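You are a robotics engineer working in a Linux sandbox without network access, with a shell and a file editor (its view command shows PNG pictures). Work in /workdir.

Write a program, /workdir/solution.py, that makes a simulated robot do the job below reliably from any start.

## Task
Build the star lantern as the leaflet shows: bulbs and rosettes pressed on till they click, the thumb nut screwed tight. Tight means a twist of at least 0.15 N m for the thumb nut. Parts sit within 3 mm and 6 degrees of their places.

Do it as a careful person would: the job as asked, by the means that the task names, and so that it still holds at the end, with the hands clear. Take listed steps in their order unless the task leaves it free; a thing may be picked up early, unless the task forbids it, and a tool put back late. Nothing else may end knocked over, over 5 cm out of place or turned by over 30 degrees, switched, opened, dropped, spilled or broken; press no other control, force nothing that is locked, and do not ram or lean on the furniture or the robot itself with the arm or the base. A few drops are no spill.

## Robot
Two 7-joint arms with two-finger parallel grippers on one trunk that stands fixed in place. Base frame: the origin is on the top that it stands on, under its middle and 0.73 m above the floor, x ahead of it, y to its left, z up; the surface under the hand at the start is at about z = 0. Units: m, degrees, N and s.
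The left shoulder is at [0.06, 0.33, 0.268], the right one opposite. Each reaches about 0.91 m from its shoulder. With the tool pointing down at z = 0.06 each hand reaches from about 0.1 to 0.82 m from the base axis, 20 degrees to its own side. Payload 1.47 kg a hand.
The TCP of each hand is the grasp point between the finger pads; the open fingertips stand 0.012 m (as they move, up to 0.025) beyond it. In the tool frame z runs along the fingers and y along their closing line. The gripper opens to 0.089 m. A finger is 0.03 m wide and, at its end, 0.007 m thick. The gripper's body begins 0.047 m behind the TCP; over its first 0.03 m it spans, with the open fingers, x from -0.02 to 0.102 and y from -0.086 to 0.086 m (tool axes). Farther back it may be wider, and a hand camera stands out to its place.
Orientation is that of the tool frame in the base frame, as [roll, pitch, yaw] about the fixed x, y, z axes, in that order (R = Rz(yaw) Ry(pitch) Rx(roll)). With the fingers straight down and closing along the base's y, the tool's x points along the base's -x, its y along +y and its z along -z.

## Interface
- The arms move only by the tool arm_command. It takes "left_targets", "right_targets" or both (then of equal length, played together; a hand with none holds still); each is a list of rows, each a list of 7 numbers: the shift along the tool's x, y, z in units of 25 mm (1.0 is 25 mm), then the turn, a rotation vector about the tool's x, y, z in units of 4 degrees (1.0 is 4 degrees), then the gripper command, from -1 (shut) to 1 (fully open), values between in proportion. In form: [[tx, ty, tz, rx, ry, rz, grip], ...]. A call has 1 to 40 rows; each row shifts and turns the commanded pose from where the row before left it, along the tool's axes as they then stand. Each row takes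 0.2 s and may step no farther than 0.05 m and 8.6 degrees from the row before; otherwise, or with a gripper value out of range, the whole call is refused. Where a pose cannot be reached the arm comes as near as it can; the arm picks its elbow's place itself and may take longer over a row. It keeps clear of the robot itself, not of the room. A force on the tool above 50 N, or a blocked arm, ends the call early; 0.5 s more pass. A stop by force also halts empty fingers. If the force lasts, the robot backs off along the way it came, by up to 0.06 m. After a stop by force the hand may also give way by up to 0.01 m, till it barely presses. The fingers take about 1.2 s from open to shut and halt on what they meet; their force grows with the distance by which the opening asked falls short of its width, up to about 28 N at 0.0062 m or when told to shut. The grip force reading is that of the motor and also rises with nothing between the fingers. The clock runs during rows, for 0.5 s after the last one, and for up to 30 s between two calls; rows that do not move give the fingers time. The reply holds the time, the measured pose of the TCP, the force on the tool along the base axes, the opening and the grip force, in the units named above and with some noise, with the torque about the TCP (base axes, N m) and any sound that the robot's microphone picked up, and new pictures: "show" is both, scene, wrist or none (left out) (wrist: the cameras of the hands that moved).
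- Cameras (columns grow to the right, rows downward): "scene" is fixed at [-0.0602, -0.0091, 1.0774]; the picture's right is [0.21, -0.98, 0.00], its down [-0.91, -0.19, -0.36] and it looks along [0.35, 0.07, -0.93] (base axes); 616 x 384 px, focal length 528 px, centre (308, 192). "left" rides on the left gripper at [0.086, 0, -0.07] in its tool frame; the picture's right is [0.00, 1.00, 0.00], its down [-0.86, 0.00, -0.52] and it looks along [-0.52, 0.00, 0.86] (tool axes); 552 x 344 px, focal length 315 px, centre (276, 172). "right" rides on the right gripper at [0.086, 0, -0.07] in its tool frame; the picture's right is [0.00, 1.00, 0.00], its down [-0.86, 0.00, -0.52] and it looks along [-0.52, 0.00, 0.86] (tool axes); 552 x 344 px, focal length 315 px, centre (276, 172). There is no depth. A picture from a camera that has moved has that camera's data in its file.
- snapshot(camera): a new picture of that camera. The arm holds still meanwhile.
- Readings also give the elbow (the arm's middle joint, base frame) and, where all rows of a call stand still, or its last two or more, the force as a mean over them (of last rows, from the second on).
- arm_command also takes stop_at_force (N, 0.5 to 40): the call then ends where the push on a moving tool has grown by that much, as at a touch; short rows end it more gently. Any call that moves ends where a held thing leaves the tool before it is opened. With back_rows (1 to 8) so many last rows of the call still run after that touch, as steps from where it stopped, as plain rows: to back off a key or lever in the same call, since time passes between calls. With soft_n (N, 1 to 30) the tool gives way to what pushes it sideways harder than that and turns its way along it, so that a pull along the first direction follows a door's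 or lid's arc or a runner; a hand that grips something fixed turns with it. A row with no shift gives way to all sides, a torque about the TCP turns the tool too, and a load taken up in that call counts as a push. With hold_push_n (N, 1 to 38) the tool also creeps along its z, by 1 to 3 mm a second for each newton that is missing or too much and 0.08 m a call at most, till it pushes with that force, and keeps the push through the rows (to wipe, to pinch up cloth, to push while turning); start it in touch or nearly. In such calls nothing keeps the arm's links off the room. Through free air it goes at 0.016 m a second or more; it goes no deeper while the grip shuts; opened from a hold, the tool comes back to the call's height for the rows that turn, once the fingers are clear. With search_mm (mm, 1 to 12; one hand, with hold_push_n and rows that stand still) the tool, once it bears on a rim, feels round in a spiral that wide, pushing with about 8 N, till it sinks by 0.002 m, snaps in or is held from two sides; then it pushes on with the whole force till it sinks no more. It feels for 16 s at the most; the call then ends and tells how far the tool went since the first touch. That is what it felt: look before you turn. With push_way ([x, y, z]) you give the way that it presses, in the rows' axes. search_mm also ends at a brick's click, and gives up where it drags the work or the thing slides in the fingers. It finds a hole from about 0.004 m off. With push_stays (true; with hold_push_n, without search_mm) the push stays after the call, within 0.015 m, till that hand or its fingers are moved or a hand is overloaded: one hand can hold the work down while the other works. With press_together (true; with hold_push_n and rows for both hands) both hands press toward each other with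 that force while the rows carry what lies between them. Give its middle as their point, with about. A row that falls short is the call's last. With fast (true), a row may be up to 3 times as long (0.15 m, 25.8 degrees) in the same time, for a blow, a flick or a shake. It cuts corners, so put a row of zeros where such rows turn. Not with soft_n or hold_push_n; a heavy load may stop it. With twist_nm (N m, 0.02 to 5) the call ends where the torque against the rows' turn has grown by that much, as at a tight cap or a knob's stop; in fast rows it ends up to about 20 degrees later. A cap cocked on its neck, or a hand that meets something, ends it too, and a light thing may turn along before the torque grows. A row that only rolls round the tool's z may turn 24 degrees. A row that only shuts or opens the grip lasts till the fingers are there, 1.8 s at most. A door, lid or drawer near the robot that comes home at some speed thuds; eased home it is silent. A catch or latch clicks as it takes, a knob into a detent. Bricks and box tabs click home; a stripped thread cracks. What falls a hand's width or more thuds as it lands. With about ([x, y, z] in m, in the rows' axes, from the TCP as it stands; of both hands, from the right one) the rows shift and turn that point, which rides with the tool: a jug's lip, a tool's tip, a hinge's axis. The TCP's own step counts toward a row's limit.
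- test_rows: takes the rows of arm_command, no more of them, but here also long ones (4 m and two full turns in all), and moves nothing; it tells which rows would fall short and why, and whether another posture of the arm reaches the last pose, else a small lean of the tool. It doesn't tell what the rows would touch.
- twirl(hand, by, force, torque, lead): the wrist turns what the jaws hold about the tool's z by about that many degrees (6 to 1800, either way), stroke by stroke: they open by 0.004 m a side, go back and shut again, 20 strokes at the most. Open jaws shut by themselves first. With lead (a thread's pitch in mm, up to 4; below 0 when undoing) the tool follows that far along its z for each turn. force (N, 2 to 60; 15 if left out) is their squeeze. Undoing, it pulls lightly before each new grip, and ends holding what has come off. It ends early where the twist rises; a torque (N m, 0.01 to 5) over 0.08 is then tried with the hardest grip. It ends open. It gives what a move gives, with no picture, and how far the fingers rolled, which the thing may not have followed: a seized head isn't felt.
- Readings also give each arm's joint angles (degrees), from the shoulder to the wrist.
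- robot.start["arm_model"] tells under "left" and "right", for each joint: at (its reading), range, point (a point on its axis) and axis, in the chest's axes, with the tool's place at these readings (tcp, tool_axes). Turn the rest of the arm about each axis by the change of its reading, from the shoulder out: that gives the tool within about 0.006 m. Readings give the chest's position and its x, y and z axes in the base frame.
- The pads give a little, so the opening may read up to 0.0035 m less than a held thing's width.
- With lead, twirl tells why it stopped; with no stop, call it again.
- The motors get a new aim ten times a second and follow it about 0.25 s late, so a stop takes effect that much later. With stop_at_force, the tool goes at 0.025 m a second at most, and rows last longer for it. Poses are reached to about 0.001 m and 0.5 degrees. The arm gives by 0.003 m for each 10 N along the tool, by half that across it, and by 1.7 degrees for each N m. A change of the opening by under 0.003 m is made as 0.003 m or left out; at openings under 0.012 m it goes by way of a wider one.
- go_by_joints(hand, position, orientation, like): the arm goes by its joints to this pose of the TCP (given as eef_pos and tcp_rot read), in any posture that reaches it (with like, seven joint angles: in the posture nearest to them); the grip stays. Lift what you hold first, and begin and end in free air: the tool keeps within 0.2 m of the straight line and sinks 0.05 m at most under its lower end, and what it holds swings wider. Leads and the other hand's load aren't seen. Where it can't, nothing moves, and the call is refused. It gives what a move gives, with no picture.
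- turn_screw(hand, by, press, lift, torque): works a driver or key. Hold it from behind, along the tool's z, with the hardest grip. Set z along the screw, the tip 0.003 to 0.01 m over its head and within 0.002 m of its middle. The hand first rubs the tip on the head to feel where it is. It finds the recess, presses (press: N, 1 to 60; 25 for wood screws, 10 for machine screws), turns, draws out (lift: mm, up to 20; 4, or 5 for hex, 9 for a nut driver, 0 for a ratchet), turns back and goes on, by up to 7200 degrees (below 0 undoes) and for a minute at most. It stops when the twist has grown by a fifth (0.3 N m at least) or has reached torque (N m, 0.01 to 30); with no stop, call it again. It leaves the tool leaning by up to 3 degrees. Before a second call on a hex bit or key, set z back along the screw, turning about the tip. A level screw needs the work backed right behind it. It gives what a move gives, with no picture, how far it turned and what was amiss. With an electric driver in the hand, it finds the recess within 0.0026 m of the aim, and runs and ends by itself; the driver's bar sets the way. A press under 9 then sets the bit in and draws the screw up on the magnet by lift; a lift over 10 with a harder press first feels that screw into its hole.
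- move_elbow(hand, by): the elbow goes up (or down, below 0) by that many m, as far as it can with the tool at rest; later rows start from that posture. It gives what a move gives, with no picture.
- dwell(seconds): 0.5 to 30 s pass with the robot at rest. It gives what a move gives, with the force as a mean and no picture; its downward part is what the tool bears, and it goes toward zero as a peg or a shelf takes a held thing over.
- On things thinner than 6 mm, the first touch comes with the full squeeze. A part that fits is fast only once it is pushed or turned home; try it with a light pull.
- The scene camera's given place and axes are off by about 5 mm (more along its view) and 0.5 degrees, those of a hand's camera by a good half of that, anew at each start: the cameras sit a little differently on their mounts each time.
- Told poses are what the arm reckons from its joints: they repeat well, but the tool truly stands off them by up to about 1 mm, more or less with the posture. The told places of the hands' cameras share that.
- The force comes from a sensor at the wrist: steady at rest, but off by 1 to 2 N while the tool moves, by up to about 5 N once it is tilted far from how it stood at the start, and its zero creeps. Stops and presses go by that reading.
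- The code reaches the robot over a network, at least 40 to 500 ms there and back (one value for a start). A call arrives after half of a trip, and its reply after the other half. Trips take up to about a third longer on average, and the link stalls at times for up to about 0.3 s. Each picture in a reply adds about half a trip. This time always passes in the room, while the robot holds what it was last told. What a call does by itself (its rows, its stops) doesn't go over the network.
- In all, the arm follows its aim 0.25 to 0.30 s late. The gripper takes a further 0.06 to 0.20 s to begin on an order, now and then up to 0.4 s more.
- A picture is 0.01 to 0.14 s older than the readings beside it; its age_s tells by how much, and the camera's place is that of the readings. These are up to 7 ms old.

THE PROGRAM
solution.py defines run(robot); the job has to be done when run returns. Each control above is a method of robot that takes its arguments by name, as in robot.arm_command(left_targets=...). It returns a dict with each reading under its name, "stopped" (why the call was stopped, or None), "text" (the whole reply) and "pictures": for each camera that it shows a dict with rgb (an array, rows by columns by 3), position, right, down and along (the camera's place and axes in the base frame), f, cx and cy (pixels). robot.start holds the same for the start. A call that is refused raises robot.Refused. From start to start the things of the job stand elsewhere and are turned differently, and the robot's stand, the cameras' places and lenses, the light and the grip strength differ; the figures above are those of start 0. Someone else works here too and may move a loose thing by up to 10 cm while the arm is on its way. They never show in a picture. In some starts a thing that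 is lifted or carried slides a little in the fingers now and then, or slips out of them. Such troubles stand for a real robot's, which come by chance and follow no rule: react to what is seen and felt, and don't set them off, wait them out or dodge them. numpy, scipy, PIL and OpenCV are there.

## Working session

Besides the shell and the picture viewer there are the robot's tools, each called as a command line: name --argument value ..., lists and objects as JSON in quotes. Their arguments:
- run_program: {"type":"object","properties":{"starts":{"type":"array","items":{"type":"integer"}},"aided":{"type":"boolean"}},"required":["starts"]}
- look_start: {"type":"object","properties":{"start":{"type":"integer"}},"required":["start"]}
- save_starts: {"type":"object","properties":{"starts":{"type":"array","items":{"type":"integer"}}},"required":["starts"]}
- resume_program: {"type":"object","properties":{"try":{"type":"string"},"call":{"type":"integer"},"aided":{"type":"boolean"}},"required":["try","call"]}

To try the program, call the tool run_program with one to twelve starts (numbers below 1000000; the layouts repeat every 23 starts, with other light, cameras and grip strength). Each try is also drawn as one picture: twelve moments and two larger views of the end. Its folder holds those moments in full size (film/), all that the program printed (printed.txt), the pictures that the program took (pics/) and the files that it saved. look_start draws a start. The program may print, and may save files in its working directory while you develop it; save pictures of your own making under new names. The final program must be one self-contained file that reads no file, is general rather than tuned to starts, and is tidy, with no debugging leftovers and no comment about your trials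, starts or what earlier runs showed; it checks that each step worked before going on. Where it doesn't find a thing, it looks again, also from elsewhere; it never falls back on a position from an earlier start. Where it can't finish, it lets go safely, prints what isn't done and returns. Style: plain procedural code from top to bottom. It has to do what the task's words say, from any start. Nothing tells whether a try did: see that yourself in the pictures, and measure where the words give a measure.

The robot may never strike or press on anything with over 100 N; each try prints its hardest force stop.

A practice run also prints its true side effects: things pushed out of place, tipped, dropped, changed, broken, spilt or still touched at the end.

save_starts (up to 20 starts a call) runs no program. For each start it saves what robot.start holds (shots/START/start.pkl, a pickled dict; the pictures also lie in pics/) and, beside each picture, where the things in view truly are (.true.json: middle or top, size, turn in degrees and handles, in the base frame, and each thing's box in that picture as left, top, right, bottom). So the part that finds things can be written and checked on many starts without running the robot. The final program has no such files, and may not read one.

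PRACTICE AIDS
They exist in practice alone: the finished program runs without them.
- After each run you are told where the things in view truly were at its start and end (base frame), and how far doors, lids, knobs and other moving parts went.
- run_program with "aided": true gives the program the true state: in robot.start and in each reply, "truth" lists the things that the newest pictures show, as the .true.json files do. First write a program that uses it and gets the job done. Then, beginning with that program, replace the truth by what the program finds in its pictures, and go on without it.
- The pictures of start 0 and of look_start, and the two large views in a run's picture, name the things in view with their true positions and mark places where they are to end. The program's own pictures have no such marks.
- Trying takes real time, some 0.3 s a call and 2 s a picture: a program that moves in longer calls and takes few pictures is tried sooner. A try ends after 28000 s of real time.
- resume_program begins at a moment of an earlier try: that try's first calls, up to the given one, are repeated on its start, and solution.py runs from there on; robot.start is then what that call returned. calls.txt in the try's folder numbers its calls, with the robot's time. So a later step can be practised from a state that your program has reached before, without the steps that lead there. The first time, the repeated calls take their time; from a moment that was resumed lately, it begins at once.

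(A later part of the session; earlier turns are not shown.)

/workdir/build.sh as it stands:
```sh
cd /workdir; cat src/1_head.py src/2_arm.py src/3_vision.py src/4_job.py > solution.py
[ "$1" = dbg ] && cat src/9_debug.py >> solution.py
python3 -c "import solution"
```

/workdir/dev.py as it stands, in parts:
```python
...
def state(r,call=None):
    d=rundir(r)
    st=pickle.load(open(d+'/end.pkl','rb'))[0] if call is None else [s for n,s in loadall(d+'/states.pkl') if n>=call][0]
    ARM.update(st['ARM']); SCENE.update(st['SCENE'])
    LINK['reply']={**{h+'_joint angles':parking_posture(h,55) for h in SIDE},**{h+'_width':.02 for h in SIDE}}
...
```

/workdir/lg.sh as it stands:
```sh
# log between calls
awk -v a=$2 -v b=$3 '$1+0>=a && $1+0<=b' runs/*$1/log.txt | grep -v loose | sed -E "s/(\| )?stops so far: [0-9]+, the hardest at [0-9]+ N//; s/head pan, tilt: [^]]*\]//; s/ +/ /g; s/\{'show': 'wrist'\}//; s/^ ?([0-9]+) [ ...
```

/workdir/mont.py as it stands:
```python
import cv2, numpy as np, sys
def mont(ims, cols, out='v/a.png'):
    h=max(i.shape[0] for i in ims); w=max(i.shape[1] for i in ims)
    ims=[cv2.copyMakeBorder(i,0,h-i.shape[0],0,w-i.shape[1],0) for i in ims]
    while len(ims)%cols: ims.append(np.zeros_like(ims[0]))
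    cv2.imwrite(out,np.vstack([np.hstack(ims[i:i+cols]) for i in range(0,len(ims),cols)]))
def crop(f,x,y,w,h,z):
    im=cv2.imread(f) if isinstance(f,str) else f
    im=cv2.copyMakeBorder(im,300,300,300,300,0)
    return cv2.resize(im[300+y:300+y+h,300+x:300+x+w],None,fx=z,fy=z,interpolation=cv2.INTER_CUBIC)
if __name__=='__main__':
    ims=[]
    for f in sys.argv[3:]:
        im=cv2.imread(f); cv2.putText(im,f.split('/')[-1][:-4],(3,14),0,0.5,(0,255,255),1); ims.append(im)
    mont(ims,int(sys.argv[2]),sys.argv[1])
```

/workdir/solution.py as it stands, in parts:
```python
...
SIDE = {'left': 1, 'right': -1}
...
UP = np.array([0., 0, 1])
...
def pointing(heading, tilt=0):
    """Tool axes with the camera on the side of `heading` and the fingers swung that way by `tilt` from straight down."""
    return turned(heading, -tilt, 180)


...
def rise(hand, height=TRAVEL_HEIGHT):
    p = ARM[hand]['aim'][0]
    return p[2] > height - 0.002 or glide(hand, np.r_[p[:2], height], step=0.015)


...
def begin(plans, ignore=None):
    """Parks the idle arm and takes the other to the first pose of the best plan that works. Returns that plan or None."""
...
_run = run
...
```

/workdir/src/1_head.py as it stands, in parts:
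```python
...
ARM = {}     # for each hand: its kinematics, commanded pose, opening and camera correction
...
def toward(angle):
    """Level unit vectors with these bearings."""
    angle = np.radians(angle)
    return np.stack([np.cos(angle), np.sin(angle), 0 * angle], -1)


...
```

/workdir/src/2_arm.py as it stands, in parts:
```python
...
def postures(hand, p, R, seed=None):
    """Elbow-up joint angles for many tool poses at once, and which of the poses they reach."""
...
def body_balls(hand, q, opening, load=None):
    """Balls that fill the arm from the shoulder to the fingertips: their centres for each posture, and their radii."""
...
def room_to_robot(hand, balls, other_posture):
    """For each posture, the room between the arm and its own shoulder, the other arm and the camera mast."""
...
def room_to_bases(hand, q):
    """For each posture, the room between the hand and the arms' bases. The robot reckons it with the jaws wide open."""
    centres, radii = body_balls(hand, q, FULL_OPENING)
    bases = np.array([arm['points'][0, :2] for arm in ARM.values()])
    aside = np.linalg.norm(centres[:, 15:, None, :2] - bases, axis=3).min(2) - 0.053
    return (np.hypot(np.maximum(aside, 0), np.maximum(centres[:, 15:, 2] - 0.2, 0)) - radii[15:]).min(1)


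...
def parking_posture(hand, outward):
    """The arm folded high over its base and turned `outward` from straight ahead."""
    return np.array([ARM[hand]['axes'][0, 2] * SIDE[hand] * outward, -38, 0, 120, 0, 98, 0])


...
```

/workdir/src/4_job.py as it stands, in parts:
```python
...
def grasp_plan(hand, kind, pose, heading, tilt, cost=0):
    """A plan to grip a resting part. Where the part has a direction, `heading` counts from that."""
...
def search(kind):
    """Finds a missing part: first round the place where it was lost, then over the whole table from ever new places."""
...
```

```bash
cd /workdir && cat > t64.py <<'EOF'
from dev import *
import re
from scipy.optimize import differential_evolution
D=[]
for f in sorted(glob.glob('runs/021*/keep.pkl')):
    for hand,base,brg,phi,tilt,t,qo in pickle.load(open(f,'rb')):
        m=re.search(r'short: row ([0-9, ]+) \(row (\d): (.*?); short by ([0-9.]+) m and ([0-9.]+)',t)
        if m and m.group(2)=='2' and 'body' in m.group(3):
            r=.06+float(m.group(4))
            p,R=grasp_plan(hand,'centre disc',np.r_[r*toward(brg),0,0,0],brg+phi,tilt)['poses'][-1]
            D.append((p,R,hand==base,brg,phi,tilt,r))
S=[d for d in D if (d[5] in (-35,-20) and abs(d[4])<=60) or (d[5] in (50,62))]
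P=np.array([d[0] for d in S]); Rs=np.array([d[1] for d in S])
def room(x,P,Rs):
    a,b,x0,y0,z0,r0,z1=x
    out=[]
    for s in (1,-1):
      for z in (z0,z1):
        c=P+Rs@[x0,s*y0,z]
        out.append(np.hypot(np.maximum(c[:,0]-a,0),np.maximum(np.abs(c[:,1])-b,0))-r0)
    return np.min(out,0)
best=min((least_squares(room,np.array([.02,.01,0,.05,0,.07,-.01])+np.random.randn(7)*.008,args=(P,Rs),loss='soft_l1',f_scale=.001) for _ in range(20)),key=lambda r:r.cost)
print(1000*best.x,len(S),np.percentile(1000*best.fun,[0,5,25,50,75,95,100]))
for d,e in zip(S,best.fun):
    if abs(e)>.003: print(d[2:],round(1000*e,1))
EOF
python3 t64.py
```

```text
[ 14.7  -1.9   1.1  34.7 -85.2  83.6   6.8] 189 [-2.2 -1.8 -0.9 -0.2  1.   9.1 14.6]
(False, 30, -135, 62, 0.11099999999999999) 3.8
(False, 30, -60, -20, 0.133) 6.1
(False, 60, -135, 62, 0.10200000000000001) 3.4
(False, 60, -60, -20, 0.131) 10.1
(False, 85, 60, -20, 0.126) 13.6
(True, 60, -60, -20, 0.13) 9.1
(True, 85, 0, -20, 0.091) 7.1
(True, 85, 60, -20, 0.127) 14.6
(True, 85, -60, -20, 0.124) 9.4
(False, -60, 60, -20, 0.13) 9.1
(False, -85, 60, -20, 0.124) 9.4
(False, -85, -60, -20, 0.126) 13.6
(True, -60, 60, -20, 0.129) 8.1
(True, -85, 0, -20, 0.092) 8.1
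(True, -85, 60, -20, 0.124) 9.4
(True, -85, -60, -20, 0.126) 13.6
(True, -110, 60, -20, 0.123) 9.2
```

```bash
cd /workdir && cat > t65.py <<'EOF'
exec(open('t64.py').read().split('S=[')[0])
S=[d for d in D if (d[5] in (-35,-20) and abs(d[4])<=60) or (d[5] in (20,35,50,62))]
P=np.array([d[0] for d in S]); Rs=np.array([d[1] for d in S])
def parts(x,P,Rs):
    a,zt,rb, y0,z0,r0, y1,z1,r1, xc,zc,rc, a2 =x
    out=[]
    for ball,r in (([0,y0,z0],r0),([0,-y0,z0],r0),([0,y1,z1],r1),([0,-y1,z1],r1),([xc,0,zc],rc)):
        c=P+Rs@ball
        out.append(np.sqrt((c[:,0]-a)**2+c[:,1]**2+np.maximum(c[:,2]-zt,0)**2)-.06-r)
        out.append(np.hypot(c[:,0]-a2,c[:,1])-rb-r)
    return np.array(out)
room=lambda x,P,Rs: parts(x,P,Rs).min(0)
x0=np.array([.015,.04,.055, .035,.007,.024, .06,-.06,.03, .086,-.07,.03,0])
best=min((least_squares(room,x0+np.random.randn(len(x0))*.006,args=(P,Rs),loss='soft_l1',f_scale=.001) for _ in range(40)),key=lambda r:r.cost)
print(1000*best.x,len(S),np.percentile(1000*best.fun,[0,5,25,50,75,95,100]))
w=parts(best.x,P,Rs).argmin(0)
from collections import Counter
print(Counter(w.tolist()))
for d,e,k in zip(S,best.fun,w):
    if abs(e)>.003: print(d[2:],round(1000*e,1),k)
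EOF
python3 t65.py
```

```text
[  17.2  -26.1  -15.7   35.5   16.6   26.1   66.6 -105.4  120.4   80.5  -64.3  101.3   -2.1] 261 [-8.3 -1.1 -0.6 -0.1  0.5  2.4  7.6]
Counter({2: 99, 0: 94, 9: 28, 8: 14, 6: 11, 4: 9, 7: 3, 5: 3})
(False, 60, 180, 35, 0.105) -7.4 9
(False, 60, -135, 62, 0.10200000000000001) 3.1 0
(False, 85, 180, 35, 0.105) -8.3 9
(True, -25, 180, 35, 0.11699999999999999) 5.4 9
(True, 0, 180, 35, 0.119) 7.6 9
(True, 30, 180, 35, 0.11699999999999999) 5.3 9
(True, 60, 180, 35, 0.11699999999999999) 4.6 9
(True, 85, 0, -20, 0.091) 6.7 0
(True, 85, 180, 35, 0.105) -8.3 9
(False, -60, 180, 35, 0.105) -7.4 9
(False, -60, -60, -20, 0.11499999999999999) -7.6 5
(True, -60, 180, 35, 0.11699999999999999) 4.6 9
(True, -85, 0, -20, 0.092) 7.6 2
(True, -85, 180, 35, 0.11699999999999999) 3.7 9
(True, -85, 180, 50, 0.077) -3.5 9
```

```bash
cd /workdir && cat > t66.py <<'EOF'
exec(open('t62.py').read().split('from collections')[0])
for phi,tilt in ((0,-35),(0,-20),(0,-10),(0,0),(30,-20),(180,50)):
    print(phi,tilt,' '.join('%s%s%d:%d(%s)'%(r[0][0],r[1][0],r[2],round(60+1000*r[7]),r[6][-9:] if 'meet' in r[6] else r[6][:9]) for r in sorted(rows,key=lambda r:(r[0],r[2])) if r[1]=='right' and r[3]==phi and r[4]==tilt and r[5]=='2'))
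state('027_start41')
print(ARM['right']['range'])
for tilt in (-15,-20,-25,-30,-35,-45):
    for r in (.09,.1,.13,.16):
        p,R=grasp_plan('right','bulb',np.r_[np.array([.06,-.33,0])+r*toward(20),0,0,0],20,tilt)['poses'][-1]
        q,ok=postures('right',np.array([p]),np.array([R])); b=body_balls('right',q,.01)
        print(tilt,r,ok,np.round(q[0]),np.round(1000*room_to_robot('right',b,parking_posture('left',55))),np.round(1000*room_to_bases('right',q)))
EOF
python3 t66.py; bash lg.sh 027_start41 700 775 200
```

```text
0 -35 lr30:94(ot's body) lr60:89(ot's body) rr-25:94(ot's body) rr0:91(ot's body) rr30:92(ot's body) rr60:89(ot's body) rr85:82(ot's body)
0 -20 lr30:102(other arm) lr60:97(other arm) rr-25:114(joint 4 a) rr0:114(joint 4 a) rr30:96(ot's body) rr60:91(ot's body) rr85:91(ot's body)
0 -10 lr30:137(other arm) lr60:136(other arm) rr-25:142(ot's body) rr0:142(ot's body) rr30:142(ot's body) rr60:142(ot's body) rr85:142(ot's body)
0 0 lr30:175(other arm) lr60:174(other arm) rr-25:177(joint 4 a) rr0:177(joint 4 a) rr30:177(joint 4 a) rr60:177(joint 4 a) rr85:177(joint 4 a)
30 -20 lr30:107(other arm) lr60:104(other arm) rr-25:127(joint 4 a) rr0:127(joint 4 a) rr30:107(ot's body) rr60:99(ot's body)
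180 50 lr30:91(ot's body) lr60:86(ot's body) lr85:103(joint 1, ) rr-25:89(ot's body) rr0:88(ot's body) rr30:89(ot's body) rr60:84(ot's body)
[[-175.  175.]
 [-116.  118.]
 [-175.  175.]
 [  -3.  181.]
 [-175.  175.]
 [ -95.  178.]
 [-175.  175.]]
-15 0.09 [False] [  20. -111.    0.  176.    0.  107.    0.] [-16.] [37.]
-15 0.1 [False] [ 20. -71.   0. 176.   0.  74.   0.] [47.] [92.]
-15 0.13 [False] [ 20. -39.   0. 176.   0.  50.   0.] [47.] [113.]
-15 0.16 [False] [ 20. -26.   0. 176.   0.  43.   0.] [47.] [108.]
-20 0.09 [False] [ 20. -53.   0. 176.   0.  65.   0.] [47.] [93.]
-20 0.1 [False] [ 20. -44.   0. 176.   0.  59.   0.] [47.] [99.]
-20 0.13 [False] [ 20. -29.   0. 176.   0.  49.   0.] [47.] [94.]
-20 0.16 [ True] [ 20. -20.   0. 173.   0.  46.   0.] [60.] [96.]
-25 0.09 [False] [ 20. -35.   0. 176.   0.  58.   0.] [47.] [82.]
-25 0.1 [False] [ 20. -31.   0. 176.   0.  55.   0.] [47.] [77.]
-25 0.13 [ True] [ 20. -21.   0. 175.   0.  51.   0.] [54.] [68.]
-25 0.16 [ True] [ 20. -14.   0. 169.   0.  50.   0.] [83.] [97.]
-30 0.09 [False] [ 20. -24.   0. 176.   0.  56.   0.] [47.] [49.]
-30 0.1 [ True] [ 20. -21.   0. 176.   0.  55.   0.] [47.] [42.]
-30 0.13 [ True] [ 20. -14.   0. 170.   0.  54.   0.] [76.] [70.]
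-30 0.16 [ True] [ 20.  -8.   0. 164.   0.  54.   0.] [106.] [98.]
-35 0.09 [ True] [ 20. -16.   0. 174.   0.  58.   0.] [59.] [35.]
-35 0.1 [ True] [ 20. -14.   0. 172.   0.  57.   0.] [69.] [44.]
-35 0.13 [ True] [ 20.  -8.   0. 166.   0.  57.   0.] [99.] [71.]
-35 0.16 [ True] [ 20.  -3.   0. 160.   0.  58.   0.] [129.] [99.]
-45 0.09 [ True] [ 20.  -2.   0. 165.   0.  62.   0.] [96.] [39.]
-45 0.1 [ True] [ 20.  -1.   0. 163.   0.  63.   0.] [105.] [48.]
-45 0.13 [ True] [ 20.   4.   0. 157.   0.  64.   0.] [132.] [75.]
-45 0.16 [ True] [ 20.   8.   0. 151.   0.  66.   0.] [158.] [104.]
700 . go_by r [ 211.3 -547.2 409.2] F [0.3, -0.3, 0.5] w 43.7 [-55 -38 0 120 0 98 0] 
701 . go_by l [149. -30.9 139.8] F [-0.2, -0.4, 0.6] w 46.6 [ 74 -11 2 145 0 47 -74] 
703 l [149.7 -30.5 140. ] F [0.2, -0.3, 0.6] w 46.6  
703 view 137 left
703 fit rosette [137] [149.2 -32. -0. -26.9 0. 0. ] moved [ -0.4 -0.4 -0. -26.9 0. 0. ] share 0.84
703 ranked 1 -> 1 [('l', 0.0, 210, 0)]
704 l [149.1 -31.8 53.9] F [-0.2, -0.3, 0.7] w 46.6 
705 l [149.2 -31.8 54.2] F [-0.6, -0.2, 0.7] w 46.6  
705 view 138 left
705 fit rosette [137, 138] [149.4 -31.9 0. -36.1 0. 0. ] moved [ 0.2 0.1 0.1 -9.3 0. 0. ] share 0.77
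706 l [149. -32.2 27.7] F [0.0, -0.1, 0.4] w 46.6 {'stop_at_force': 4} 
707 l [149. -32.1 27.8] F [0.0, -0.1, 0.6] w 36.3 
708 l [148.9 -32. 54.9] F [0.2, -0.4, 0.8] w 36.3 
709 l [149.5 -32.1 140.7] F [-0.1, 0.0, 0.3] w 36.3 
709 picked left [-0.4 -0. 27.8]
709 PUT_ON left
709 ranked 40 -> 6 [('l', 1.36, 210, None)]
710 . go_by l [ 255. -105.3 151. ] F [4.7, 1.5, -0.6] w 0.0 (array([ 63, 7, 3, 122, -1, 52, -52]), 'LIKE', array([ 59., 21., -0., 104., -0., 55., -34.])) heard: thud | stopped (left hand): the held th
711 l [217.7 -90.5 151.9] F [0.2, -0.5, 0.8] w 0.0 
712 . go_by l [ 349.4 -142.7 140.5] F [-0.5, -0.7, 0.6] w 0.0 [ 60 21 -2 104 1 54 145] 
714 l [ 349.4 -142.6 140.5] F [-0.5, -0.6, 0.5] w 43.3 
714 end put_on None
714 SEARCH rosette [ 0.3 -0.1 0. ]
714 ranked 144 -> 119 [('l', 0.25, None, None)]
715 l [ 349.4 -142.6 140.4] F [-0.4, -0.5, 0.6] w 14.4 
716 . go_by l [319.6 -91.2 281.9] F [0.3, -0.2, 0.5] w 14.4 [ 57 -12 1 128 2 42 -3] 
718 l [319.6 -91.4 281.8] F [0.2, -0.3, 0.5] w 14.4  
718 view 139 left
718 ranked 144 -> 119 [('l', 0.23, None, None)]
719 . go_by l [ 320.1 -194. 282.3] F [-0.1, -0.4, 0.5] w 14.4 [ 72 38 -1 55 -16 102 130] 
721 l [ 320. -193.9 282. ] F [0.0, 0.0, 0.5] w 14.4  
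721 view 140 left
721 SURVEY_VIEWS 0
721 ranked 3 -> 3 [('l', 0.21, None, None)]
722 . go_by l [308.5 415.9 404.7] F [-0.1, -0.6, 0.3] w 14.4 [-17 -56 0 136 -3 80 8] 
724 l [308.8 415.7 405. ] F [0.1, -0.4, 0.3] w 14.4  
724 view 141 left
724 ranked 3 -> 3 [('l', 0.05, None, None)]
725 . go_by l [483. 290. 395.8] F [0.3, -0.3, 0.4] w 14.4 [ 6 -33 0 132 -4 51 8] 
727 l [483. 290.1 395.5] F [0.4, -0.3, 0.3] w 14.4  
727 view 142 left
727 ranked 3 -> 3 [('l', 0.07, None, None)]
728 . go_by l [384.8 53.8 395.6] F [0.0, -0.2, 0.7] w 14.4 [ 44 -31 2 130 -15 54 32] 
730 l [384.5 52.4 395.3] F [0.0, -0.3, 0.7] w 14.4  
730 view 143 left
730 ranked 3 -> 3 [('l', 0.09, None, None)]
731 . go_by l [173.3 96.6 403.4] F [0.2, -0.3, 1.1] w 14.4 [ 73 -55 3 136 -13 83 45] 
733 l [173.3 96.6 403.1] F [0.2, 0.0, 0.7] w 14.4  
733 view 144 left
733 ranked 3 -> 3 [('r', 0.27, None, None)]
734 r [ 211.9 -547.4 408.8] F [0.0, -0.2, 0.8] w 14.4 
735 . go_by l [212. 547.3 409.1] F [0.1, -0.4, 0.5] w 14.4 [-55 -38 0 120 0 98 0] 
736 . go_by r [ 308.4 -415.9 405. ] F [0.1, 0.0, 0.7] w 14.4 [-17 -56 0 136 -3 81 8] 
738 r [ 308.4 -416.1 404.8] F [0.1, 0.1, 0.8] w 14.4  
738 view 145 right
738 ranked 3 -> 3 [('r', 0.05, None, None)]
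739 . go_by r [ 482.1 -289.9 395.7] F [0.3, 0.1, 0.7] w 14.4 [ 6 -34 0 132 -4 51 9] 
741 r [ 482.1 -289.9 395.8] F [0.3, 0.1, 0.6] w 14.4  
741 view 146 right
741 ranked 3 -> 3 [('r', 0.07, None, None)]
742 . go_by r [384.7 -53.3 395.8] F [0.8, 0.3, 1.1] w 14.4 [ 44 -31 2 130 -15 54 32] 
744 r [385.1 -53.2 395.7] F [0.3, 0.0, 0.8] w 14.4  
744 view 147 right
744 ranked 3 -> 3 [('r', 0.09, None, None)]
745 . go_by r [173.9 -97.1 402.6] F [0.1, 0.1, 0.8] w 14.4 [ 73 -55 3 136 -13 83 45] 
747 r [173.9 -97. 402.6] F [0.2, 0.0, 0.8] w 14.4  
747 view 148 right
747 end survey_views 
747 PICK rosette [ 144. -323.3 -0. 0. 0. 0. ]
747 ranked 80 -> 12 [('r', 1.58, 0, None)]
747 ranked 336 -> 10 [('l', 7.97, 0, -35)]
748 l [212.2 547.2 409. ] F [0.0, -0.4, 0.2] w 47.4 
749 . go_by r [ 309.1 -421.4 408.6] F [0.1, -0.1, 0.7] w 14.4 [-19 -38 0 120 0 98 0] 
750 . go_by l [ 202.2 -323.3 139.1] F [-0.3, -0.3, -0.6] w 47.4 [65 66 3 34 29 95 66] 
751 test_rows left hand would fall short: row 2, 3 (row 2: the arm would meet the robot's body; short by 0.039 m and 0.0 degrees; no clear posture reaches the last pose from here)
752 r [ 309.1 -421.2 408.5] F [-0.1, -0.1, 0.6] w 47.7 
753 . go_by l [211.7 547.5 409.3] F [-0.4, -0.5, 0.6] w 47.4 [-55 -38 0 120 0 98 0] 
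754 . go_by r [ 203. -323.4 139.6] F [-0.1, -0.6, 0.8] w 47.4 [ 1 -27 0 158 1 84 1] 
755 test_rows right hand would fall short: row 2, 3 (row 2: the arm would meet the robot's body; short by 0.037 m and 0.0 degrees; no clear posture reaches the last pose from here)
756 . go_by r [ 212.3 -547.7 409. ] F [0.1, -0.1, 0.5] w 47.7 [-55 -38 0 120 0 98 0] 
757 . go_by l [ 295.4 -236.1 140. ] F [0.1, -0.3, 0.3] w 47.4 [ 44 44 6 84 57 80 -127] 
758 test_rows left hand would fall short: row 2, 3 (row 2: the arm would meet the robot's body; short by 0.024 m and 0.0 degrees; no clear posture reaches the last pose from here)
759 . go_by r [ 310.1 -421. 408.4] F [-0.1, -0.3, 0.6] w 47.7 [-19 -38 0 120 0 98 0] 
760 . go_by l [ 201.3 -307.8 139.9] F [-0.1, -0.6, 0.5] w 47.4 [66 46 1 70 35 74 68] 
761 test_rows left hand would fall short: row 2, 3 (row 2: the arm would meet the robot's body; short by 0.042 m and 0.0 degrees; no clear posture reaches the last pose from here)
762 . go_by r [ 212.5 -547.6 408.9] F [0.1, -0.1, 0.6] w 47.7 [-55 -38 0 120 0 98 0] 
763 . go_by l [ 248.3 -294.9 140.3] F [-0.3, -0.7, 0.3] w 47.4 [ 54 55 7 59 42 86 -117] 
764 test_rows left hand would fall short: row 2, 3 (row 2: the arm would meet the robot's body; short by 0.026 m and 0.0 degrees; no clear posture reaches the last pose from here)
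765 . go_by l [ 267.6 -199.2 140. ] F [0.4, -0.2, 0.3] w 47.4 [ 44 27 6 111 71 65 -133] 
766 test_rows left hand would fall short: row 2, 3 (row 2: the arm would meet the robot's body; short by 0.033 m and 0.0 degrees; no clear posture reaches the last pose from here)
767 . go_by l [ 237.7 -269.7 140.2] F [0.0, -0.5, 0.3] w 47.4 [ 54 38 6 89 52 67 -119] 
768 test_rows left hand would fall short: row 2, 3 (row 2: the arm would meet the robot's body; short by 0.034 m and 0.0 degrees; no clear posture reaches the last pose from here)
769 . go_by l [212. 547.2 408.5] F [0.0, 0.0, 0.4] w 47.4 [-55 -38 0 120 0 98 0] 
770 . go_by r [ 195.6 -293.6 139.5] F [-0.1, -0.4, 0.8] w 47.7 [ 22 -28 1 159 -4 84 -6] 
771 test_rows right hand would fall short: row 2, 3 (row 2: the arm would meet the robot's body; short by 0.05 m and 0.0 degrees; no clear posture reaches the last pose from here)
771 ranked 144 -> 32 [('r', 0.47, None, None)]
772 r [ 195.5 -293.4 140.4] F [-0.1, -0.2, 0.8] w 14.4 
773 . go_by r [ 144.1 -250.8 258.2] F [0.1, 0.3, 0.7] w 14.4 [ 60 -57 4 154 -8 106 151] 
775 r [ 144.1 -250.8 258.1] F [0.1, 0.3, 0.6] w 14.4  
775 view 149 right
775 picked None FAILED
775 PICK rosette [ 147.2 -321.9 0. 0. 0. 0. ]
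775 ranked 80 -> 12 [('r', 1.54, 0, None)]
775 ranked 336 -> 12 [('l', 7.73, 0, -35)]
```

```bash
cd /workdir && cat > ex14.py <<'EOF'

IDS=[[0.3705, 0.5494, 0.3452, 0.3858, 0.0665, 0.3206], [0.4643, 0.2646, 0.2406, 0.4412, -0.1398, 0.282], [0.4142, 0.3613, 0.2744, 0.4618, -0.035, 0.2475], [0.4926, 0.3432, 0.2532, 0.4566, -0.0746, 0.2737]]
def run(robot):
    globals()['build']=lambda: [rise(h,.38) for h in SIDE]
    me=int(np.argmin(np.abs(np.array(IDS)-np.r_[robot.start['left_eef_pos'],robot.start['right_eef_pos']]).sum(1)))
    _run(robot)
    out=[]
    hand=base=['right','right','right','left'][me]
    c=np.r_[.06,.33*SIDE[base],0]
    for b in [(-40,50),(-10,80),(20,110),(135,60)][me]:
        brg=-SIDE[base]*b
        for phi in (0,30,60,120,150,180,-150,-120,-60,-30):
            tilts=(-35,-50) if abs(phi)<90 else (45,62)
            plan=begin([dict(hand=hand,opening=0.065,cost=0,poses=[(c+.24*toward(brg)+0.2*UP,pointing(brg+phi,0))])])
            if not plan: continue
            for tilt in tilts:
              for dz in (0,.015,.03,.06,.1):
                poses=[grasp_plan(hand,'centre disc',np.r_[x+dz*UP,0,0,0],brg+phi,tilt)['poses'][-1] for x in (c+0.16*toward(brg),c+.06*toward(brg))]
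                rows=[]
                for (start, axes), (p, R) in zip([ARM[hand]['aim']] + poses, poses):
                    rows.append(np.r_[(p - start) @ axes / 0.025, Rot.from_matrix(axes.T @ R).as_rotvec(degrees=True) / 4, .46].tolist())
                t=robot.test_rows(**{hand+'_targets':rows})['text']
                out.append((hand,base,brg,phi,tilt,t,dz))
    _pk.dump(out,open('keep.pkl','wb'))
EOF
bash build.sh dbg; cat ex14.py >> solution.py
```

```text
(no output)
```

run_program --starts '[0,1,2,3]'

```text
start 0: the program ran to its end; ended at 89 s after 245 calls; force stops 0; side effects: none; picture: runs/029_start0/film.png
truly, at the start (base frame, m): lantern frame middle [0.35, 0.098, 0.029], turned -84.0 degrees; star point middle [0.383, -0.225, 0.019], turned 2.0 degrees; star point middle [0.132, -0.033, 0.019], turned -92.0 degrees; star point middle [0.273, -0.361, 0.019], turned -167.0 degrees; star point middle [0.412, -0.071, 0.019], turned 8.0 degrees; star point middle [0.166, -0.156, 0.019], turned -110.0 degrees; centre disc middle [0.398, -0.372, 0.006], turned 48.0 degrees; rosette middle [0.234, 0.292, 0.009], turned -133.0 degrees; plug-in bulb middle [0.216, 0.229, 0.007], turned 48.0 degrees; rosette middle [0.514, 0.468, 0.009], turned -152.0 degrees; plug-in bulb middle [0.126, 0.199, 0.007], turned 57.0 degrees; rosette middle [0.38, 0.469, 0.009], turned -144.0 degrees; plug-in bulb middle [0.429, 0.358, 0.007], turned 37.0 degrees; rosette middle [0.088, 0.13, 0.009], turned -43.0 degrees; plug-in bulb middle [0.39, 0.319, 0.007], turned -23.0 degrees; rosette middle [0.438, 0.268, 0.009], turned -88.0 degrees
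truly, at the end (base frame, m): lantern frame middle [0.35, 0.098, 0.029], turned -84.0 degrees; star point middle [0.132, -0.033, 0.019], turned -92.0 degrees; star point middle [0.273, -0.361, 0.019], turned -167.0 degrees; star point middle [0.412, -0.071, 0.019], turned 8.0 degrees; star point middle [0.166, -0.156, 0.019], turned -110.0 degrees; rosette middle [0.234, 0.292, 0.009], turned -133.0 degrees; plug-in bulb middle [0.216, 0.229, 0.007], turned 48.0 degrees; rosette middle [0.514, 0.468, 0.009], turned -152.0 degrees; plug-in bulb middle [0.126, 0.199, 0.007], turned 57.0 degrees; rosette middle [0.38, 0.469, 0.009], turned -144.0 degrees; plug-in bulb middle [0.429, 0.358, 0.007], turned 37.0 degrees; rosette middle [0.088, 0.13, 0.009], turned -43.0 degrees; plug-in bulb middle [0.39, 0.319, 0.007], turned -23.0 degrees; rosette middle [0.438, 0.268, 0.009], turned -88.0 degrees; thumb nut middle [0.523, -0.129, 0.012], turned 2.0 degrees; lower pole middle [0.244, 0.619, 0.042], turned -83.0 degrees
The lantern is built.

start 1: the program ran to its end; ended at 74 s after 149 calls; force stops 0; side effects: none; picture: runs/029_start1/film.png
truly, at the start (base frame, m): lantern frame middle [0.272, 0.054, 0.029], turned 176.0 degrees; star point middle [0.285, -0.182, 0.019], turned -167.0 degrees; star point middle [0.267, -0.282, 0.019], turned 18.0 degrees; star point middle [0.384, -0.414, 0.019], turned 16.0 degrees; star point middle [0.394, -0.173, 0.019], turned 82.0 degrees; star point middle [0.559, -0.329, 0.019], turned -152.0 degrees; centre disc middle [0.227, -0.408, 0.006], turned -76.0 degrees; plug-in bulb middle [0.235, 0.303, 0.007], turned 176.0 degrees; rosette middle [0.306, 0.299, 0.009], turned 98.0 degrees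; plug-in bulb middle [0.338, 0.357, 0.007], turned 131.0 degrees; rosette middle [0.09, 0.23, 0.009], turned 75.0 degrees; plug-in bulb middle [0.419, 0.3, 0.007], turned 76.0 degrees; rosette middle [0.448, 0.173, 0.009], turned 41.0 degrees; plug-in bulb middle [0.478, 0.413, 0.007], turned 174.0 degrees; rosette middle [0.59, 0.286, 0.009], turned 123.0 degrees; rosette middle [0.485, 0.347, 0.009], turned 44.0 degrees
truly, at the end (base frame, m): lantern frame middle [0.272, 0.054, 0.029], turned 176.0 degrees; star point middle [0.285, -0.182, 0.019], turned -167.0 degrees; star point middle [0.267, -0.282, 0.019], turned 18.0 degrees; star point middle [0.384, -0.414, 0.019], turned 16.0 degrees; star point middle [0.394, -0.173, 0.019], turned 82.0 degrees; star point middle [0.559, -0.329, 0.019], turned -152.0 degrees; centre disc middle [0.227, -0.408, 0.006], turned -76.0 degrees; plug-in bulb middle [0.235, 0.303, 0.007], turned 176.0 degrees; rosette middle [0.306, 0.299, 0.009], turned 98.0 degrees; plug-in bulb middle [0.338, 0.357, 0.007], turned 131.0 degrees; rosette middle [0.09, 0.23, 0.009], turned 75.0 degrees; plug-in bulb middle [0.419, 0.3, 0.007], turned 76.0 degrees; rosette middle [0.448, 0.173, 0.009], turned 41.0 degrees; plug-in bulb middle [0.478, 0.413, 0.007], turned 174.0 degrees; rosette middle [0.59, 0.286, 0.009], turned 123.0 degrees; rosette middle [0.485, 0.347, 0.009], turned 44.0 degrees
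The lantern is built.

start 2: the program ran to its end; ended at 103 s after 245 calls; force stops 0; side effects: none; picture: runs/029_start2/film.png
truly, at the start (base frame, m): lantern frame middle [0.386, -0.013, 0.029], turned -88.0 degrees; star point middle [0.584, -0.306, 0.019], turned 13.0 degrees; star point middle [0.327, -0.412, 0.019], turned 41.0 degrees; star point middle [0.148, -0.208, 0.019], turned -105.0 degrees; star point middle [0.404, -0.223, 0.019], turned -1.0 degrees; star point middle [0.19, -0.08, 0.019], turned -171.0 degrees; centre disc middle [0.284, -0.273, 0.006], turned -130.0 degrees; plug-in bulb middle [0.224, 0.202, 0.007], turned -86.0 degrees; rosette middle [0.33, 0.287, 0.009], turned -147.0 degrees; rosette middle [0.181, 0.047, 0.009], turned -45.0 degrees; plug-in bulb middle [0.34, 0.341, 0.007], turned -43.0 degrees; rosette middle [0.158, 0.153, 0.009], turned 158.0 degrees; plug-in bulb middle [0.165, -0.022, 0.007], turned 31.0 degrees; rosette middle [0.43, 0.267, 0.009], turned 150.0 degrees; plug-in bulb middle [0.276, 0.262, 0.007], turned -130.0 degrees; rosette middle [0.4, 0.183, 0.009], turned 152.0 degrees
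truly, at the end (base frame, m): lantern frame middle [0.386, -0.013, 0.029], turned -88.0 degrees; star point middle [0.584, -0.306, 0.019], turned 13.0 degrees; star point middle [0.327, -0.412, 0.019], turned 41.0 degrees; star point middle [0.148, -0.208, 0.019], turned -105.0 degrees; star point middle [0.404, -0.223, 0.019], turned -1.0 degrees; star point middle [0.19, -0.08, 0.019], turned -171.0 degrees; centre disc middle [0.284, -0.273, 0.006], turned -130.0 degrees; rosette middle [0.33, 0.287, 0.009], turned -147.0 degrees; plug-in bulb middle [0.34, 0.341, 0.007], turned -43.0 degrees; rosette middle [0.43, 0.267, 0.009], turned 150.0 degrees; rosette middle [0.4, 0.183, 0.009], turned 152.0 degrees; thumb nut middle [0.479, -0.465, 0.012], turned 160.0 degrees; lower pole middle [0.331, 0.52, 0.042], turned -88.0 degrees; slotted hub middle [0.254, 0.423, 0.011], turned -88.0 degrees; upper pole middle [0.421, 0.523, 0.063], turned -88.0 degrees; stand foot middle [0.347, 0.671, 0.021], turned -88.0 degrees
The lantern is built.

start 3: the program ran to its end; ended at 60 s after 137 calls; force stops 0; side effects: none; picture: runs/029_start3/film.png
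truly, at the start (base frame, m): lantern frame middle [0.292, -0.014, 0.029], turned -178.0 degrees; star point middle [0.366, -0.419, 0.019], turned -5.0 degrees; star point middle [0.287, -0.275, 0.019], turned 2.0 degrees; star point middle [0.216, -0.42, 0.019], turned -2.0 degrees; star point middle [0.411, -0.185, 0.019], turned 7.0 degrees; star point middle [0.48, -0.285, 0.019], turned 58.0 degrees; centre disc middle [0.029, -0.222, 0.006], turned -132.0 degrees; plug-in bulb middle [0.117, 0.157, 0.007], turned -70.0 degrees; rosette middle [0.054, 0.181, 0.009], turned 150.0 degrees; plug-in bulb middle [0.435, 0.125, 0.007], turned 139.0 degrees; rosette middle [0.395, 0.177, 0.009], turned -33.0 degrees; plug-in bulb middle [0.465, 0.338, 0.007], turned -17.0 degrees; rosette middle [0.396, 0.371, 0.009], turned 26.0 degrees; rosette middle [0.326, 0.244, 0.009], turned -17.0 degrees; plug-in bulb middle [0.236, 0.139, 0.007], turned -73.0 degrees; rosette middle [0.545, 0.307, 0.009], turned 92.0 degrees
truly, at the end (base frame, m): lantern frame middle [0.292, -0.014, 0.029], turned -178.0 degrees; star point middle [0.366, -0.419, 0.019], turned -5.0 degrees; star point middle [0.216, -0.42, 0.019], turned -2.0 degrees; centre disc middle [0.029, -0.222, 0.006], turned -132.0 degrees; plug-in bulb middle [0.117, 0.157, 0.007], turned -70.0 degrees; rosette middle [0.054, 0.181, 0.009], turned 150.0 degrees; plug-in bulb middle [0.435, 0.125, 0.007], turned 139.0 degrees; rosette middle [0.395, 0.177, 0.009], turned -33.0 degrees; plug-in bulb middle [0.465, 0.338, 0.007], turned -17.0 degrees; rosette middle [0.396, 0.371, 0.009], turned 26.0 degrees; plug-in bulb middle [0.162, 0.285, 0.007], turned -64.0 degrees; rosette middle [0.326, 0.244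, 0.009], turned -17.0 degrees; rosette middle [0.545, 0.307, 0.009], turned 92.0 degrees; thumb nut middle [0.458, -0.031, 0.012], turned 144.0 degrees; lower pole middle [0.292, 0.545, 0.042], turned -88.0 degrees; upper pole middle [0.382, 0.549, 0.063], turned -88.0 degrees
The lantern is built.
```

```bash
cd /workdir && bash build.sh dbg; cat > t67.py <<'EOF'
from dev import *
import re
from collections import Counter
D=[]
for f in sorted(glob.glob('runs/029*/keep.pkl')+glob.glob('runs/021*/keep.pkl')):
    for hand,base,brg,phi,tilt,t,dz in pickle.load(open(f,'rb')):
        if '021' in f: dz=0
        m=re.search(r'short: row ([0-9, ]+) \(row (\d): (.*?); short by ([0-9.]+) m and ([0-9.]+)',t)
        if m and m.group(2)=='2' and 'body' in m.group(3) and abs(tilt)>=20 and float(m.group(4))<.095:
            r=.06+float(m.group(4))
            p,R=grasp_plan(hand,'centre disc',np.r_[r*toward(brg)+dz*UP,0,0,0],brg+phi,tilt)['poses'][-1]
            D.append((p,R,hand==base,-brg*SIDE[base],phi,tilt,dz,r))
if __name__=='__main__':
  for phi,tilt in ((0,-35),(0,-50),(180,45),(180,62),(30,-35),(150,45)):
    print(phi,tilt,' | '.join('%d: '%b+' '.join('%d'%(1000*d[7]) for d in D[::-1] if d[3:6]==(b,phi,tilt))[:40] for b in (-40,-10,20,50,80,110,135)))
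  P=np.array([d[0] for d in D]); Rs=np.array([d[1] for d in D])
  def parts(x,P,Rs):
    base=np.r_[x[:2],.06,x[2:8]].reshape(-1,3); hb=x[8:].reshape(-1,4)
    out=[]
    for bx,by,bz,r in hb:
      for s in (1,-1):
        c=P+Rs@[bx,s*by,bz]
        for a,z,rb in base: out.append(np.linalg.norm(c-[a,0,z],axis=1)-rb-r)
    return np.array(out)
  room=lambda x,P,Rs: parts(x,P,Rs).min(0)
  x0=np.array([.015,.06, 0,.12,.06,0,.19,.06,  0,.035,.01,.03, 0,.05,-.05,.03, .086,0,-.07,.03])
  np.random.seed(0)
  res=sorted((least_squares(room,x0+np.random.randn(len(x0))*.012,args=(P,Rs),loss='soft_l1',f_scale=.001,max_nfev=100) for _ in range(30)),key=lambda r:r.cost)
  for best in res[:3]:
    print(1000*best.x,len(D),np.percentile(1000*best.fun,[0,5,25,50,75,95,100]))
    print(sorted(Counter((k//6,k%3) for k in parts(best.x,P,Rs).argmin(0).tolist()).items()))
EOF
python3 t67.py
```

```text
0 -35 -40: 89 100 100 100 92 | -10: 88 100 100 100 92 | 20: 89 100 100 100 93 89 100 100 100 93 | 50: 86 99 99 99 91 | 80: 81 92 92 92 83 | 110:  | 135: 
0 -50 -40: 83 95 95 95 89 | -10: 81 95 95 95 89 | 20: 83 96 96 96 89 83 96 96 96 89 | 50: 81 93 93 93 88 | 80: 78 86 86 86 79 | 110:  | 135: 
180 45 -40: 90 98 97 97 91 | -10: 93 98 97 97 91 | 20: 93 98 97 97 91 93 98 97 97 91 | 50: 96 96 96 96 91 | 80: 90 88 88 88 81 | 110:  | 135: 
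180 62 -40: 79 90 90 90 86 | -10: 110 88 90 90 87 | 20: 110 90 90 90 86 110 90 90 90 86 | 50: 110 88 88 88 84 | 80:  | 110:  | 135: 
30 -35 -40: 110 119 119 119 111 | -10: 108 121 121 121 111 | 20: 104 118 118 118 108 104 118 118 118 108 | 50: 97 108 108 108 99 | 80: 102 104 104 104 97 | 110:  | 135: 
150 45 -40: 104 108 108 108 101 | -10: 107 115 115 115 107 | 20: 107 118 118 118 114 107 118 118 118 114 | 50: 102 114 114 114 108 | 80: 96 107 107 107 99 | 110:  | 135: 
[ 16.5  49.9 -25.5  66.4  65.7  14.8  79.4  60.7  -0.3 -33.3  13.   23.6   1.1  59.7 -31.8  17.8  97.7  17.3 -32.8  -6.4] 841 [-6.5 -2.5 -1.1  0.   1.1  3.5 47.7]
[((0, 0), 516), ((0, 1), 21), ((0, 2), 224), ((1, 0), 31), ((1, 1), 9), ((2, 1), 4), ((2, 2), 36)]
[ 15.8  58.2 -25.1  62.1  62.6   8.5 171.7  67.4   0.   32.7  10.3  27.8  -5.1  59.3 -68.   31.1  85.8   0.  -91.1  23.5] 841 [-6.9 -3.4 -1.2 -0.   1.2  3.3 49.6]
[((0, 0), 638), ((0, 1), 19), ((0, 2), 110), ((1, 0), 19), ((1, 1), 6), ((1, 2), 5), ((2, 2), 44)]
[ 16.2  56.8 -23.4  66.9  65.2  14.1 164.3  60.1   0.1  28.3 -68.5  52.4  -0.1  33.3  11.5  26.5  92.8 -17.2 -10.5 -12. ] 841 [-15.5  -3.5  -1.2  -0.    1.1   3.4  46.2]
[((0, 0), 41), ((0, 1), 9), ((0, 2), 3), ((1, 0), 605), ((1, 1), 25), ((1, 2), 101), ((2, 0), 26), ((2, 1), 11), ((2, 2), 20)]
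```

```bash
cd /workdir && cat > t68.py <<'EOF'
from t67 import *
P=np.array([d[0] for d in D]); Rs=np.array([d[1] for d in D])
def parts(x,P,Rs):
    a,z0,z1,a2,r2,a3,r3,z3=x[:8]
    hb=[(0,*x[8:11]),(0,*x[11:14]),(x[14],0,x[15],x[16])]
    out=[]
    for bx,by,bz,r in hb:
      for s in (1,-1):
        c=P+Rs@[bx,s*by,bz]
        for ax,lo,hi,rb in ((a,z0,z1,.06),(a2,z0,z1,r2),(a3,z3,.25,r3)):
            out.append(np.sqrt((c[:,0]-ax)**2+c[:,1]**2+(c[:,2]-np.clip(c[:,2],lo,hi))**2)-rb-r)
    return np.array(out)
room=lambda x,P,Rs: parts(x,P,Rs).min(0)
x0=np.array([.016,.04,.08,-.025,.06,0,.06,.13,  .033,.011,.027, .06,-.068,.031, .086,-.09,.025])
np.random.seed(0)
res=sorted((least_squares(room,x0+np.random.randn(len(x0))*.008,args=(P,Rs),loss='cauchy',f_scale=.001,max_nfev=100) for _ in range(30)),key=lambda r:r.cost)
for best in res[:3]:
    print(1000*best.x,len(D),np.percentile(1000*best.fun,[0,1,5,25,50,75,95,99,100]))
    print(sorted(Counter((k//6,k%3) for k in parts(best.x,P,Rs).argmin(0).tolist()).items()))
best=res[0]
print(sorted(Counter((d[4],d[5],int(d[6]*1000),int(np.sign(e))) for d,e in zip(D,best.fun) if abs(e)>.004).items()))
EOF
python3 t68.py
```

```text
[ 16.3  49.2  78.9 -25.4  62.8 -13.2  58.6 115.5  33.7  12.9  23.3  65.  -38.3  16.5  84.6 -62.8  22.5] 841 [-6.1 -3.9 -2.4 -0.9  0.1  1.2  3.5  7.7 50.3]
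[((0, 0), 729), ((0, 1), 21), ((0, 2), 12), ((1, 0), 28), ((1, 1), 7), ((2, 0), 29), ((2, 2), 15)]
[ 16.2  49.3  79.  -25.3  63.    3.8  55.9 145.5  33.6  12.7  23.4  64.4 -39.   17.   85.7 -71.3  27.1] 841 [-7.6 -4.2 -2.4 -0.9  0.1  1.2  3.1  7.  50.1]
[((0, 0), 724), ((0, 1), 26), ((0, 2), 4), ((1, 0), 27), ((1, 1), 7), ((2, 0), 14), ((2, 1), 4), ((2, 2), 35)]
[ 16.   49.7  79.2 -25.6  62.8   3.8  55.8 145.6  33.5  12.3  24.   59.1 -66.3  28.5  85.8 -71.4  27.2] 841 [-7.6 -4.1 -2.4 -0.9  0.   1.2  3.2  7.  50.2]
[((0, 0), 734), ((0, 1), 26), ((0, 2), 4), ((1, 0), 19), ((1, 1), 6), ((2, 0), 14), ((2, 1), 4), ((2, 2), 34)]
[((-60, -50, 100, 1), 1), ((-30, -50, 100, 1), 1), ((-30, -35, 15, 1), 1), ((-30, -35, 100, 1), 1), ((0, -20, 0, 1), 2), ((30, -50, 60, 1), 1), ((30, -35, 15, 1), 2), ((60, -35, 0, -1), 1), ((60, -20, 0, 1), 1), ((120, 45, 100, 1), 1), ((120, 62, 30, -1), 1), ((120, 62, 60, -1), 3), ((150, 45, 100, 1), 1), ((150, 62, 100, 1), 1), ((180, 35, 0, -1), 2), ((180, 35, 0, 1), 6), ((180, 45, 0, -1), 1), ((180, 45, 100, 1), 5), ((180, 62, 100, 1), 4)]
```

```bash
cd /workdir && cat t51.py; cat t35.py; sed -n '/def stray_patches/,$p' src/3_vision.py
```

```text
from dev import *
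import re
r='024_start19'; state(r,594)
L=[l for l in open(rundir(r)+'/log.txt') if 'go_by' in l and 'REFUSED' not in l and int(l.split()[0])<=616]
for h in SIDE:
    l=[l for l in L if 'go_by '+h[0] in l][-1]; LINK['reply'][h+'_joint angles']=np.array(re.findall(r'\[([^\]]*)\]',l)[2].split(),float)
pose=np.array([.2763,-.2909,.0363,122.2,0,150.6])
SCENE['others']=[t for t in SCENE['others'] if apart(t,pose)>.05]
plan=ranked(stray_plans('star point',pose,[]))[0]; p,R=plan['poses'][-1]
print(plan['q'],plan['parked'],R)
ARM['left']['load']=dict(plan,kind='star point',width=.0316,at=(pose[:3]-p)@R,axes=R.T@turned(*pose[3:]))
q,ok=postures('left',np.array([[.1981,-.248,.1542]]),R[None],joints('left')[None]); LINK['reply']['left_joint angles']=now=q[0]; print(q,ok)
hand='left';q=parking_posture(hand,0)
first, last = (np.array([end[0], -20, 0, 112, 0, 88, end[6]]) for end in (now, q))
arches = [[(now + q) / 2 * (1 - lift) + (first + last) / 2 * lift, q] for lift in (0.25, 0.5, 1)]
raised = np.array([0, -10, 0, 0, 0, 0, 0])
for route in [[now + step, q] for step in 12 * np.vstack([np.eye(6, 7), -np.eye(6, 7)])]:
    way = np.vstack([np.linspace(a, b, 20) for a, b in zip([now] + route, route)])
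    balls = body_balls(hand, way, .03, ARM[hand]['load'])
    a,b=room_to_things(balls), room_to_robot(hand, balls, joints(OTHER[hand])); z=forward(hand, way)[0][:, 2]
    print(1e3*np.array([a[0],a.min(),b[0],b.min(),z.min()]),a.argmin(),b.argmin())
from dev import *
import dev
r='022_start6'; state(r); SCENE.update(missed=[],lost=None); SCENE['loose']=[p for p in SCENE['loose'] if p['kind']!='star point' or apart(p['pose'],(.314,-.134))>.05]; SCENE['others']=[]
for h in SIDE: ARM[h]['load']=None
def rest(kind,x,y,*e):
    p=np.r_[x,y,0,e]; p[2]=-placed(p,np.vstack(pieces(kind)))[:,2].min(); return p
cases=[('star point',rest('star point',.325,-.142,-144.6,16.2,136.9)),('star point',rest('star point',.3,-.2,30,20.8,90)),('star point',rest('star point',.3,-.2,30,-35.7,90)),('star point',rest('star point',.3,-.2,30,-89,0)),('star point',rest('star point',.3,-.2,30,0,0)),('star point',rest('star point',.3,-.2,30,-25,180)),
('rosette',rest('rosette',.3,-.2,30,90,0)),('rosette',rest('rosette',.3,-.2,30,159,0)),('rosette',rest('rosette',.3,-.2,30,0,0)),('bulb',rest('bulb',.3,-.2,30,90,0)),('bulb',rest('bulb',*placed(SCENE['frame'],.088*toward(17))[:2],30,90,0)),('thumb nut',rest('thumb nut',.3,-.2,30,90,0)),('thumb nut',rest('thumb nut',.3,-.2,30,155,0)),('centre disc',rest('centre disc',.3,-.2,30,180,0)),('centre disc',rest('centre disc',.3,-.2,30,90,0))]
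for k,p in cases:
    t=time.time(); pl=stray_plans(k,p,[]); rk=ranked(pl); print(k,mm(p)[2:],len(pl),len(rk),'%.1fs'%(time.time()-t),end=' ')
    if not rk: print(); continue
    b=rk[0]; P,R=b['poses'][-1]; ax=R.T@turned(*p[3:]); ti,co,he=resting_tilts(k,(p[:3]-P)@R,ax,b['width'])
    print('w %.0f cost %.1f toolz'%(1e3*b['width'],b['cost']),R[2],'-> tilt',ti[0],'%.1f lean %.0f'%(co[0],np.degrees(np.arccos(min(1,(pointing(0,ti[0])@ax)[2,2])))))
for k,p,h,t in (('bulb',cases[9][1],0,0),('bulb',cases[9][1],180,0),('bulb',cases[9][1],90,20),('bulb',cases[9][1],0,-35),('bulb',cases[9][1],60,0),('bulb',cases[9][1],180,62),('rosette',cases[8][1],0,62),('star point',cases[4][1],90,-35),('centre disc',cases[8][1],0,50)):
    b=grasp_plan('left',k,p,h,t); P,R=b['poses'][-1]; ax=R.T@turned(*p[3:]); ti,co,he=resting_tilts(k,(p[:3]-P)@R,ax,b['width']); print(k,h,t,ti[:3],co[:3],1e3*he[0],1e3*P[2])
def stray_patches(view, kind):
    """The middles of the patches that have this kind's colours and about its size, and belong to no known part."""
    body, top = colours(view, kind)
    mask = cv2.morphologyEx(cv2.medianBlur(np.maximum(body, top), 3), cv2.MORPH_CLOSE, np.ones((5, 5))) * unexplained(view)
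    count, labels, stats, middles = cv2.connectedComponentsWithStats(np.uint8(mask))
    depths = (on_plane(view, middles, 0.015) - view['place']) @ view['axes'][2]
    sizes = stats[:, 4] * (depths / view['f']) ** 2 / cv2.contourArea(hull(shape(kind)[:, :2]))
    return [middles[i] for i in range(1, count) if 0.25 < sizes[i] < 3 and body[labels == i].mean() > 0.05 and in_range(view, middles[i])]


def locate_stray(views, kind, spot):
    """The point near this spot at which the lines of sight to a stray part meet, or None."""
    lines = []
    for view in views:
        near = [point for point in on_plane(view, np.reshape(stray_patches(view, kind), (-1, 2)), 0.015) if apart(point, spot) < 0.05]
        if near:
            point = min(near, key=lambda point: apart(point, spot))
            sight = point - camera(view)[0]
            lines.append((np.eye(3) - np.outer(sight, sight) / (sight @ sight), point))
    if len(lines) < 2:
        return None
    return np.linalg.lstsq(np.vstack([across for across, _ in lines]), np.hstack([across @ point for across, point in lines]), rcond=None)[0]


def match_stray(views, kind, centre):
    """The pose, however it is tumbled, in which a part near this centre explains the pictures best, and how well (up to 1)."""
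    body, top = pieces(kind)
    middle, size = 0.45 * shape(kind).max(0) * UP, np.ptp(shape(kind), axis=0).max()
    crops = []
    for view in views:
        pixel, cell = project(view, centre), size / 40 * view['f'] / ((centre - view['place']) @ view['axes'][2])
        grid = pixel + cell * np.stack(np.mgrid[-40:41, -40:41][::-1], -1)
        masks = np.array([sample(mask, grid) for mask in colours(view, kind)])
        crops.append((view, pixel, cell, (3 * masks - masks.max(0) - 1) * sample(unexplained(view), grid)))
    most = sum(np.maximum(rewards.max(0), 0).sum() for *_, rewards in crops)

    def mismatch(x, turn):
        R = (Rot.from_rotvec(x[3:]) * turn).as_matrix()
        foot, reward = centre + x[:3] * size / 2 - R @ middle, 0
        points = foot + np.vstack([body, top]) @ R.T
        for view, pixel, cell, rewards in crops:
            pixels = (project(view, points) - pixel) / cell + 40
            in_front = (view['place'] - foot) @ R[:, 2] > KINDS[kind]['body']
            drawn = draw(np.zeros((81, 81), np.uint8), pixels[:len(body)], pixels[len(body):], in_front)
            reward += rewards[0][drawn == 1].sum() + rewards[1][drawn == 2].sum()
        return 1 - reward / max(most, 1) + 15 * max(-0.001 - points[:, 2].min(), 0)

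    turns = [Rot.from_euler('ZYZ', [yaw, lean, spin], degrees=True) for lean in range(0, 181, 18)
             for yaw in np.arange(0, 360, 20 / max(np.sin(np.radians(lean)), 0.01))
             for spin in range(0, 360, 24 if kind == 'star point' else 360)]
    turns.sort(key=lambda turn: mismatch(np.zeros(6), turn))
    options = dict(initial_simplex=0.2 * np.eye(7, 6) - 0.03, maxfev=300)
    best, turn = min([(minimize(mismatch, np.zeros(6), (turn,), 'Nelder-Mead', options=options), turn) for turn in turns[:8]],
                     key=lambda found: found[0].fun)
    turn = Rot.from_rotvec(best.x[3:]) * turn
    return np.r_[centre + best.x[:3] * size / 2 - turn.apply(middle), turn.as_euler('ZYX', degrees=True)], 1 - best.fun


def right_way_round(views, pose):
    """The stray thumb nut's pose, turned end over end if the pictures show its dark hole at the other end."""
    height, votes = shape('thumb nut')[:, 2].max(), 0
    for view in views:
        sight = view['place'] - placed(pose, height / 2 * UP)
        facing = sight @ turned(*pose[3:])[:, 2] / np.linalg.norm(sight)
        middle, rim = (sample(view['grey'], project(view, placed(pose, radius * toward(np.arange(0, 360, 30)) + (facing > 0) * height * UP)))
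                       for radius in (0.002, 0.0085))
        votes += facing ** 3 * (-2 if middle.min() < 0.6 * np.percentile(rim, 25) else 1)
    flipped = Rot.from_matrix(turned(*pose[3:]) @ turned(0, 180))
    return pose if votes > 0 else np.r_[placed(pose, height * UP), flipped.as_euler('ZYX', degrees=True)]
```

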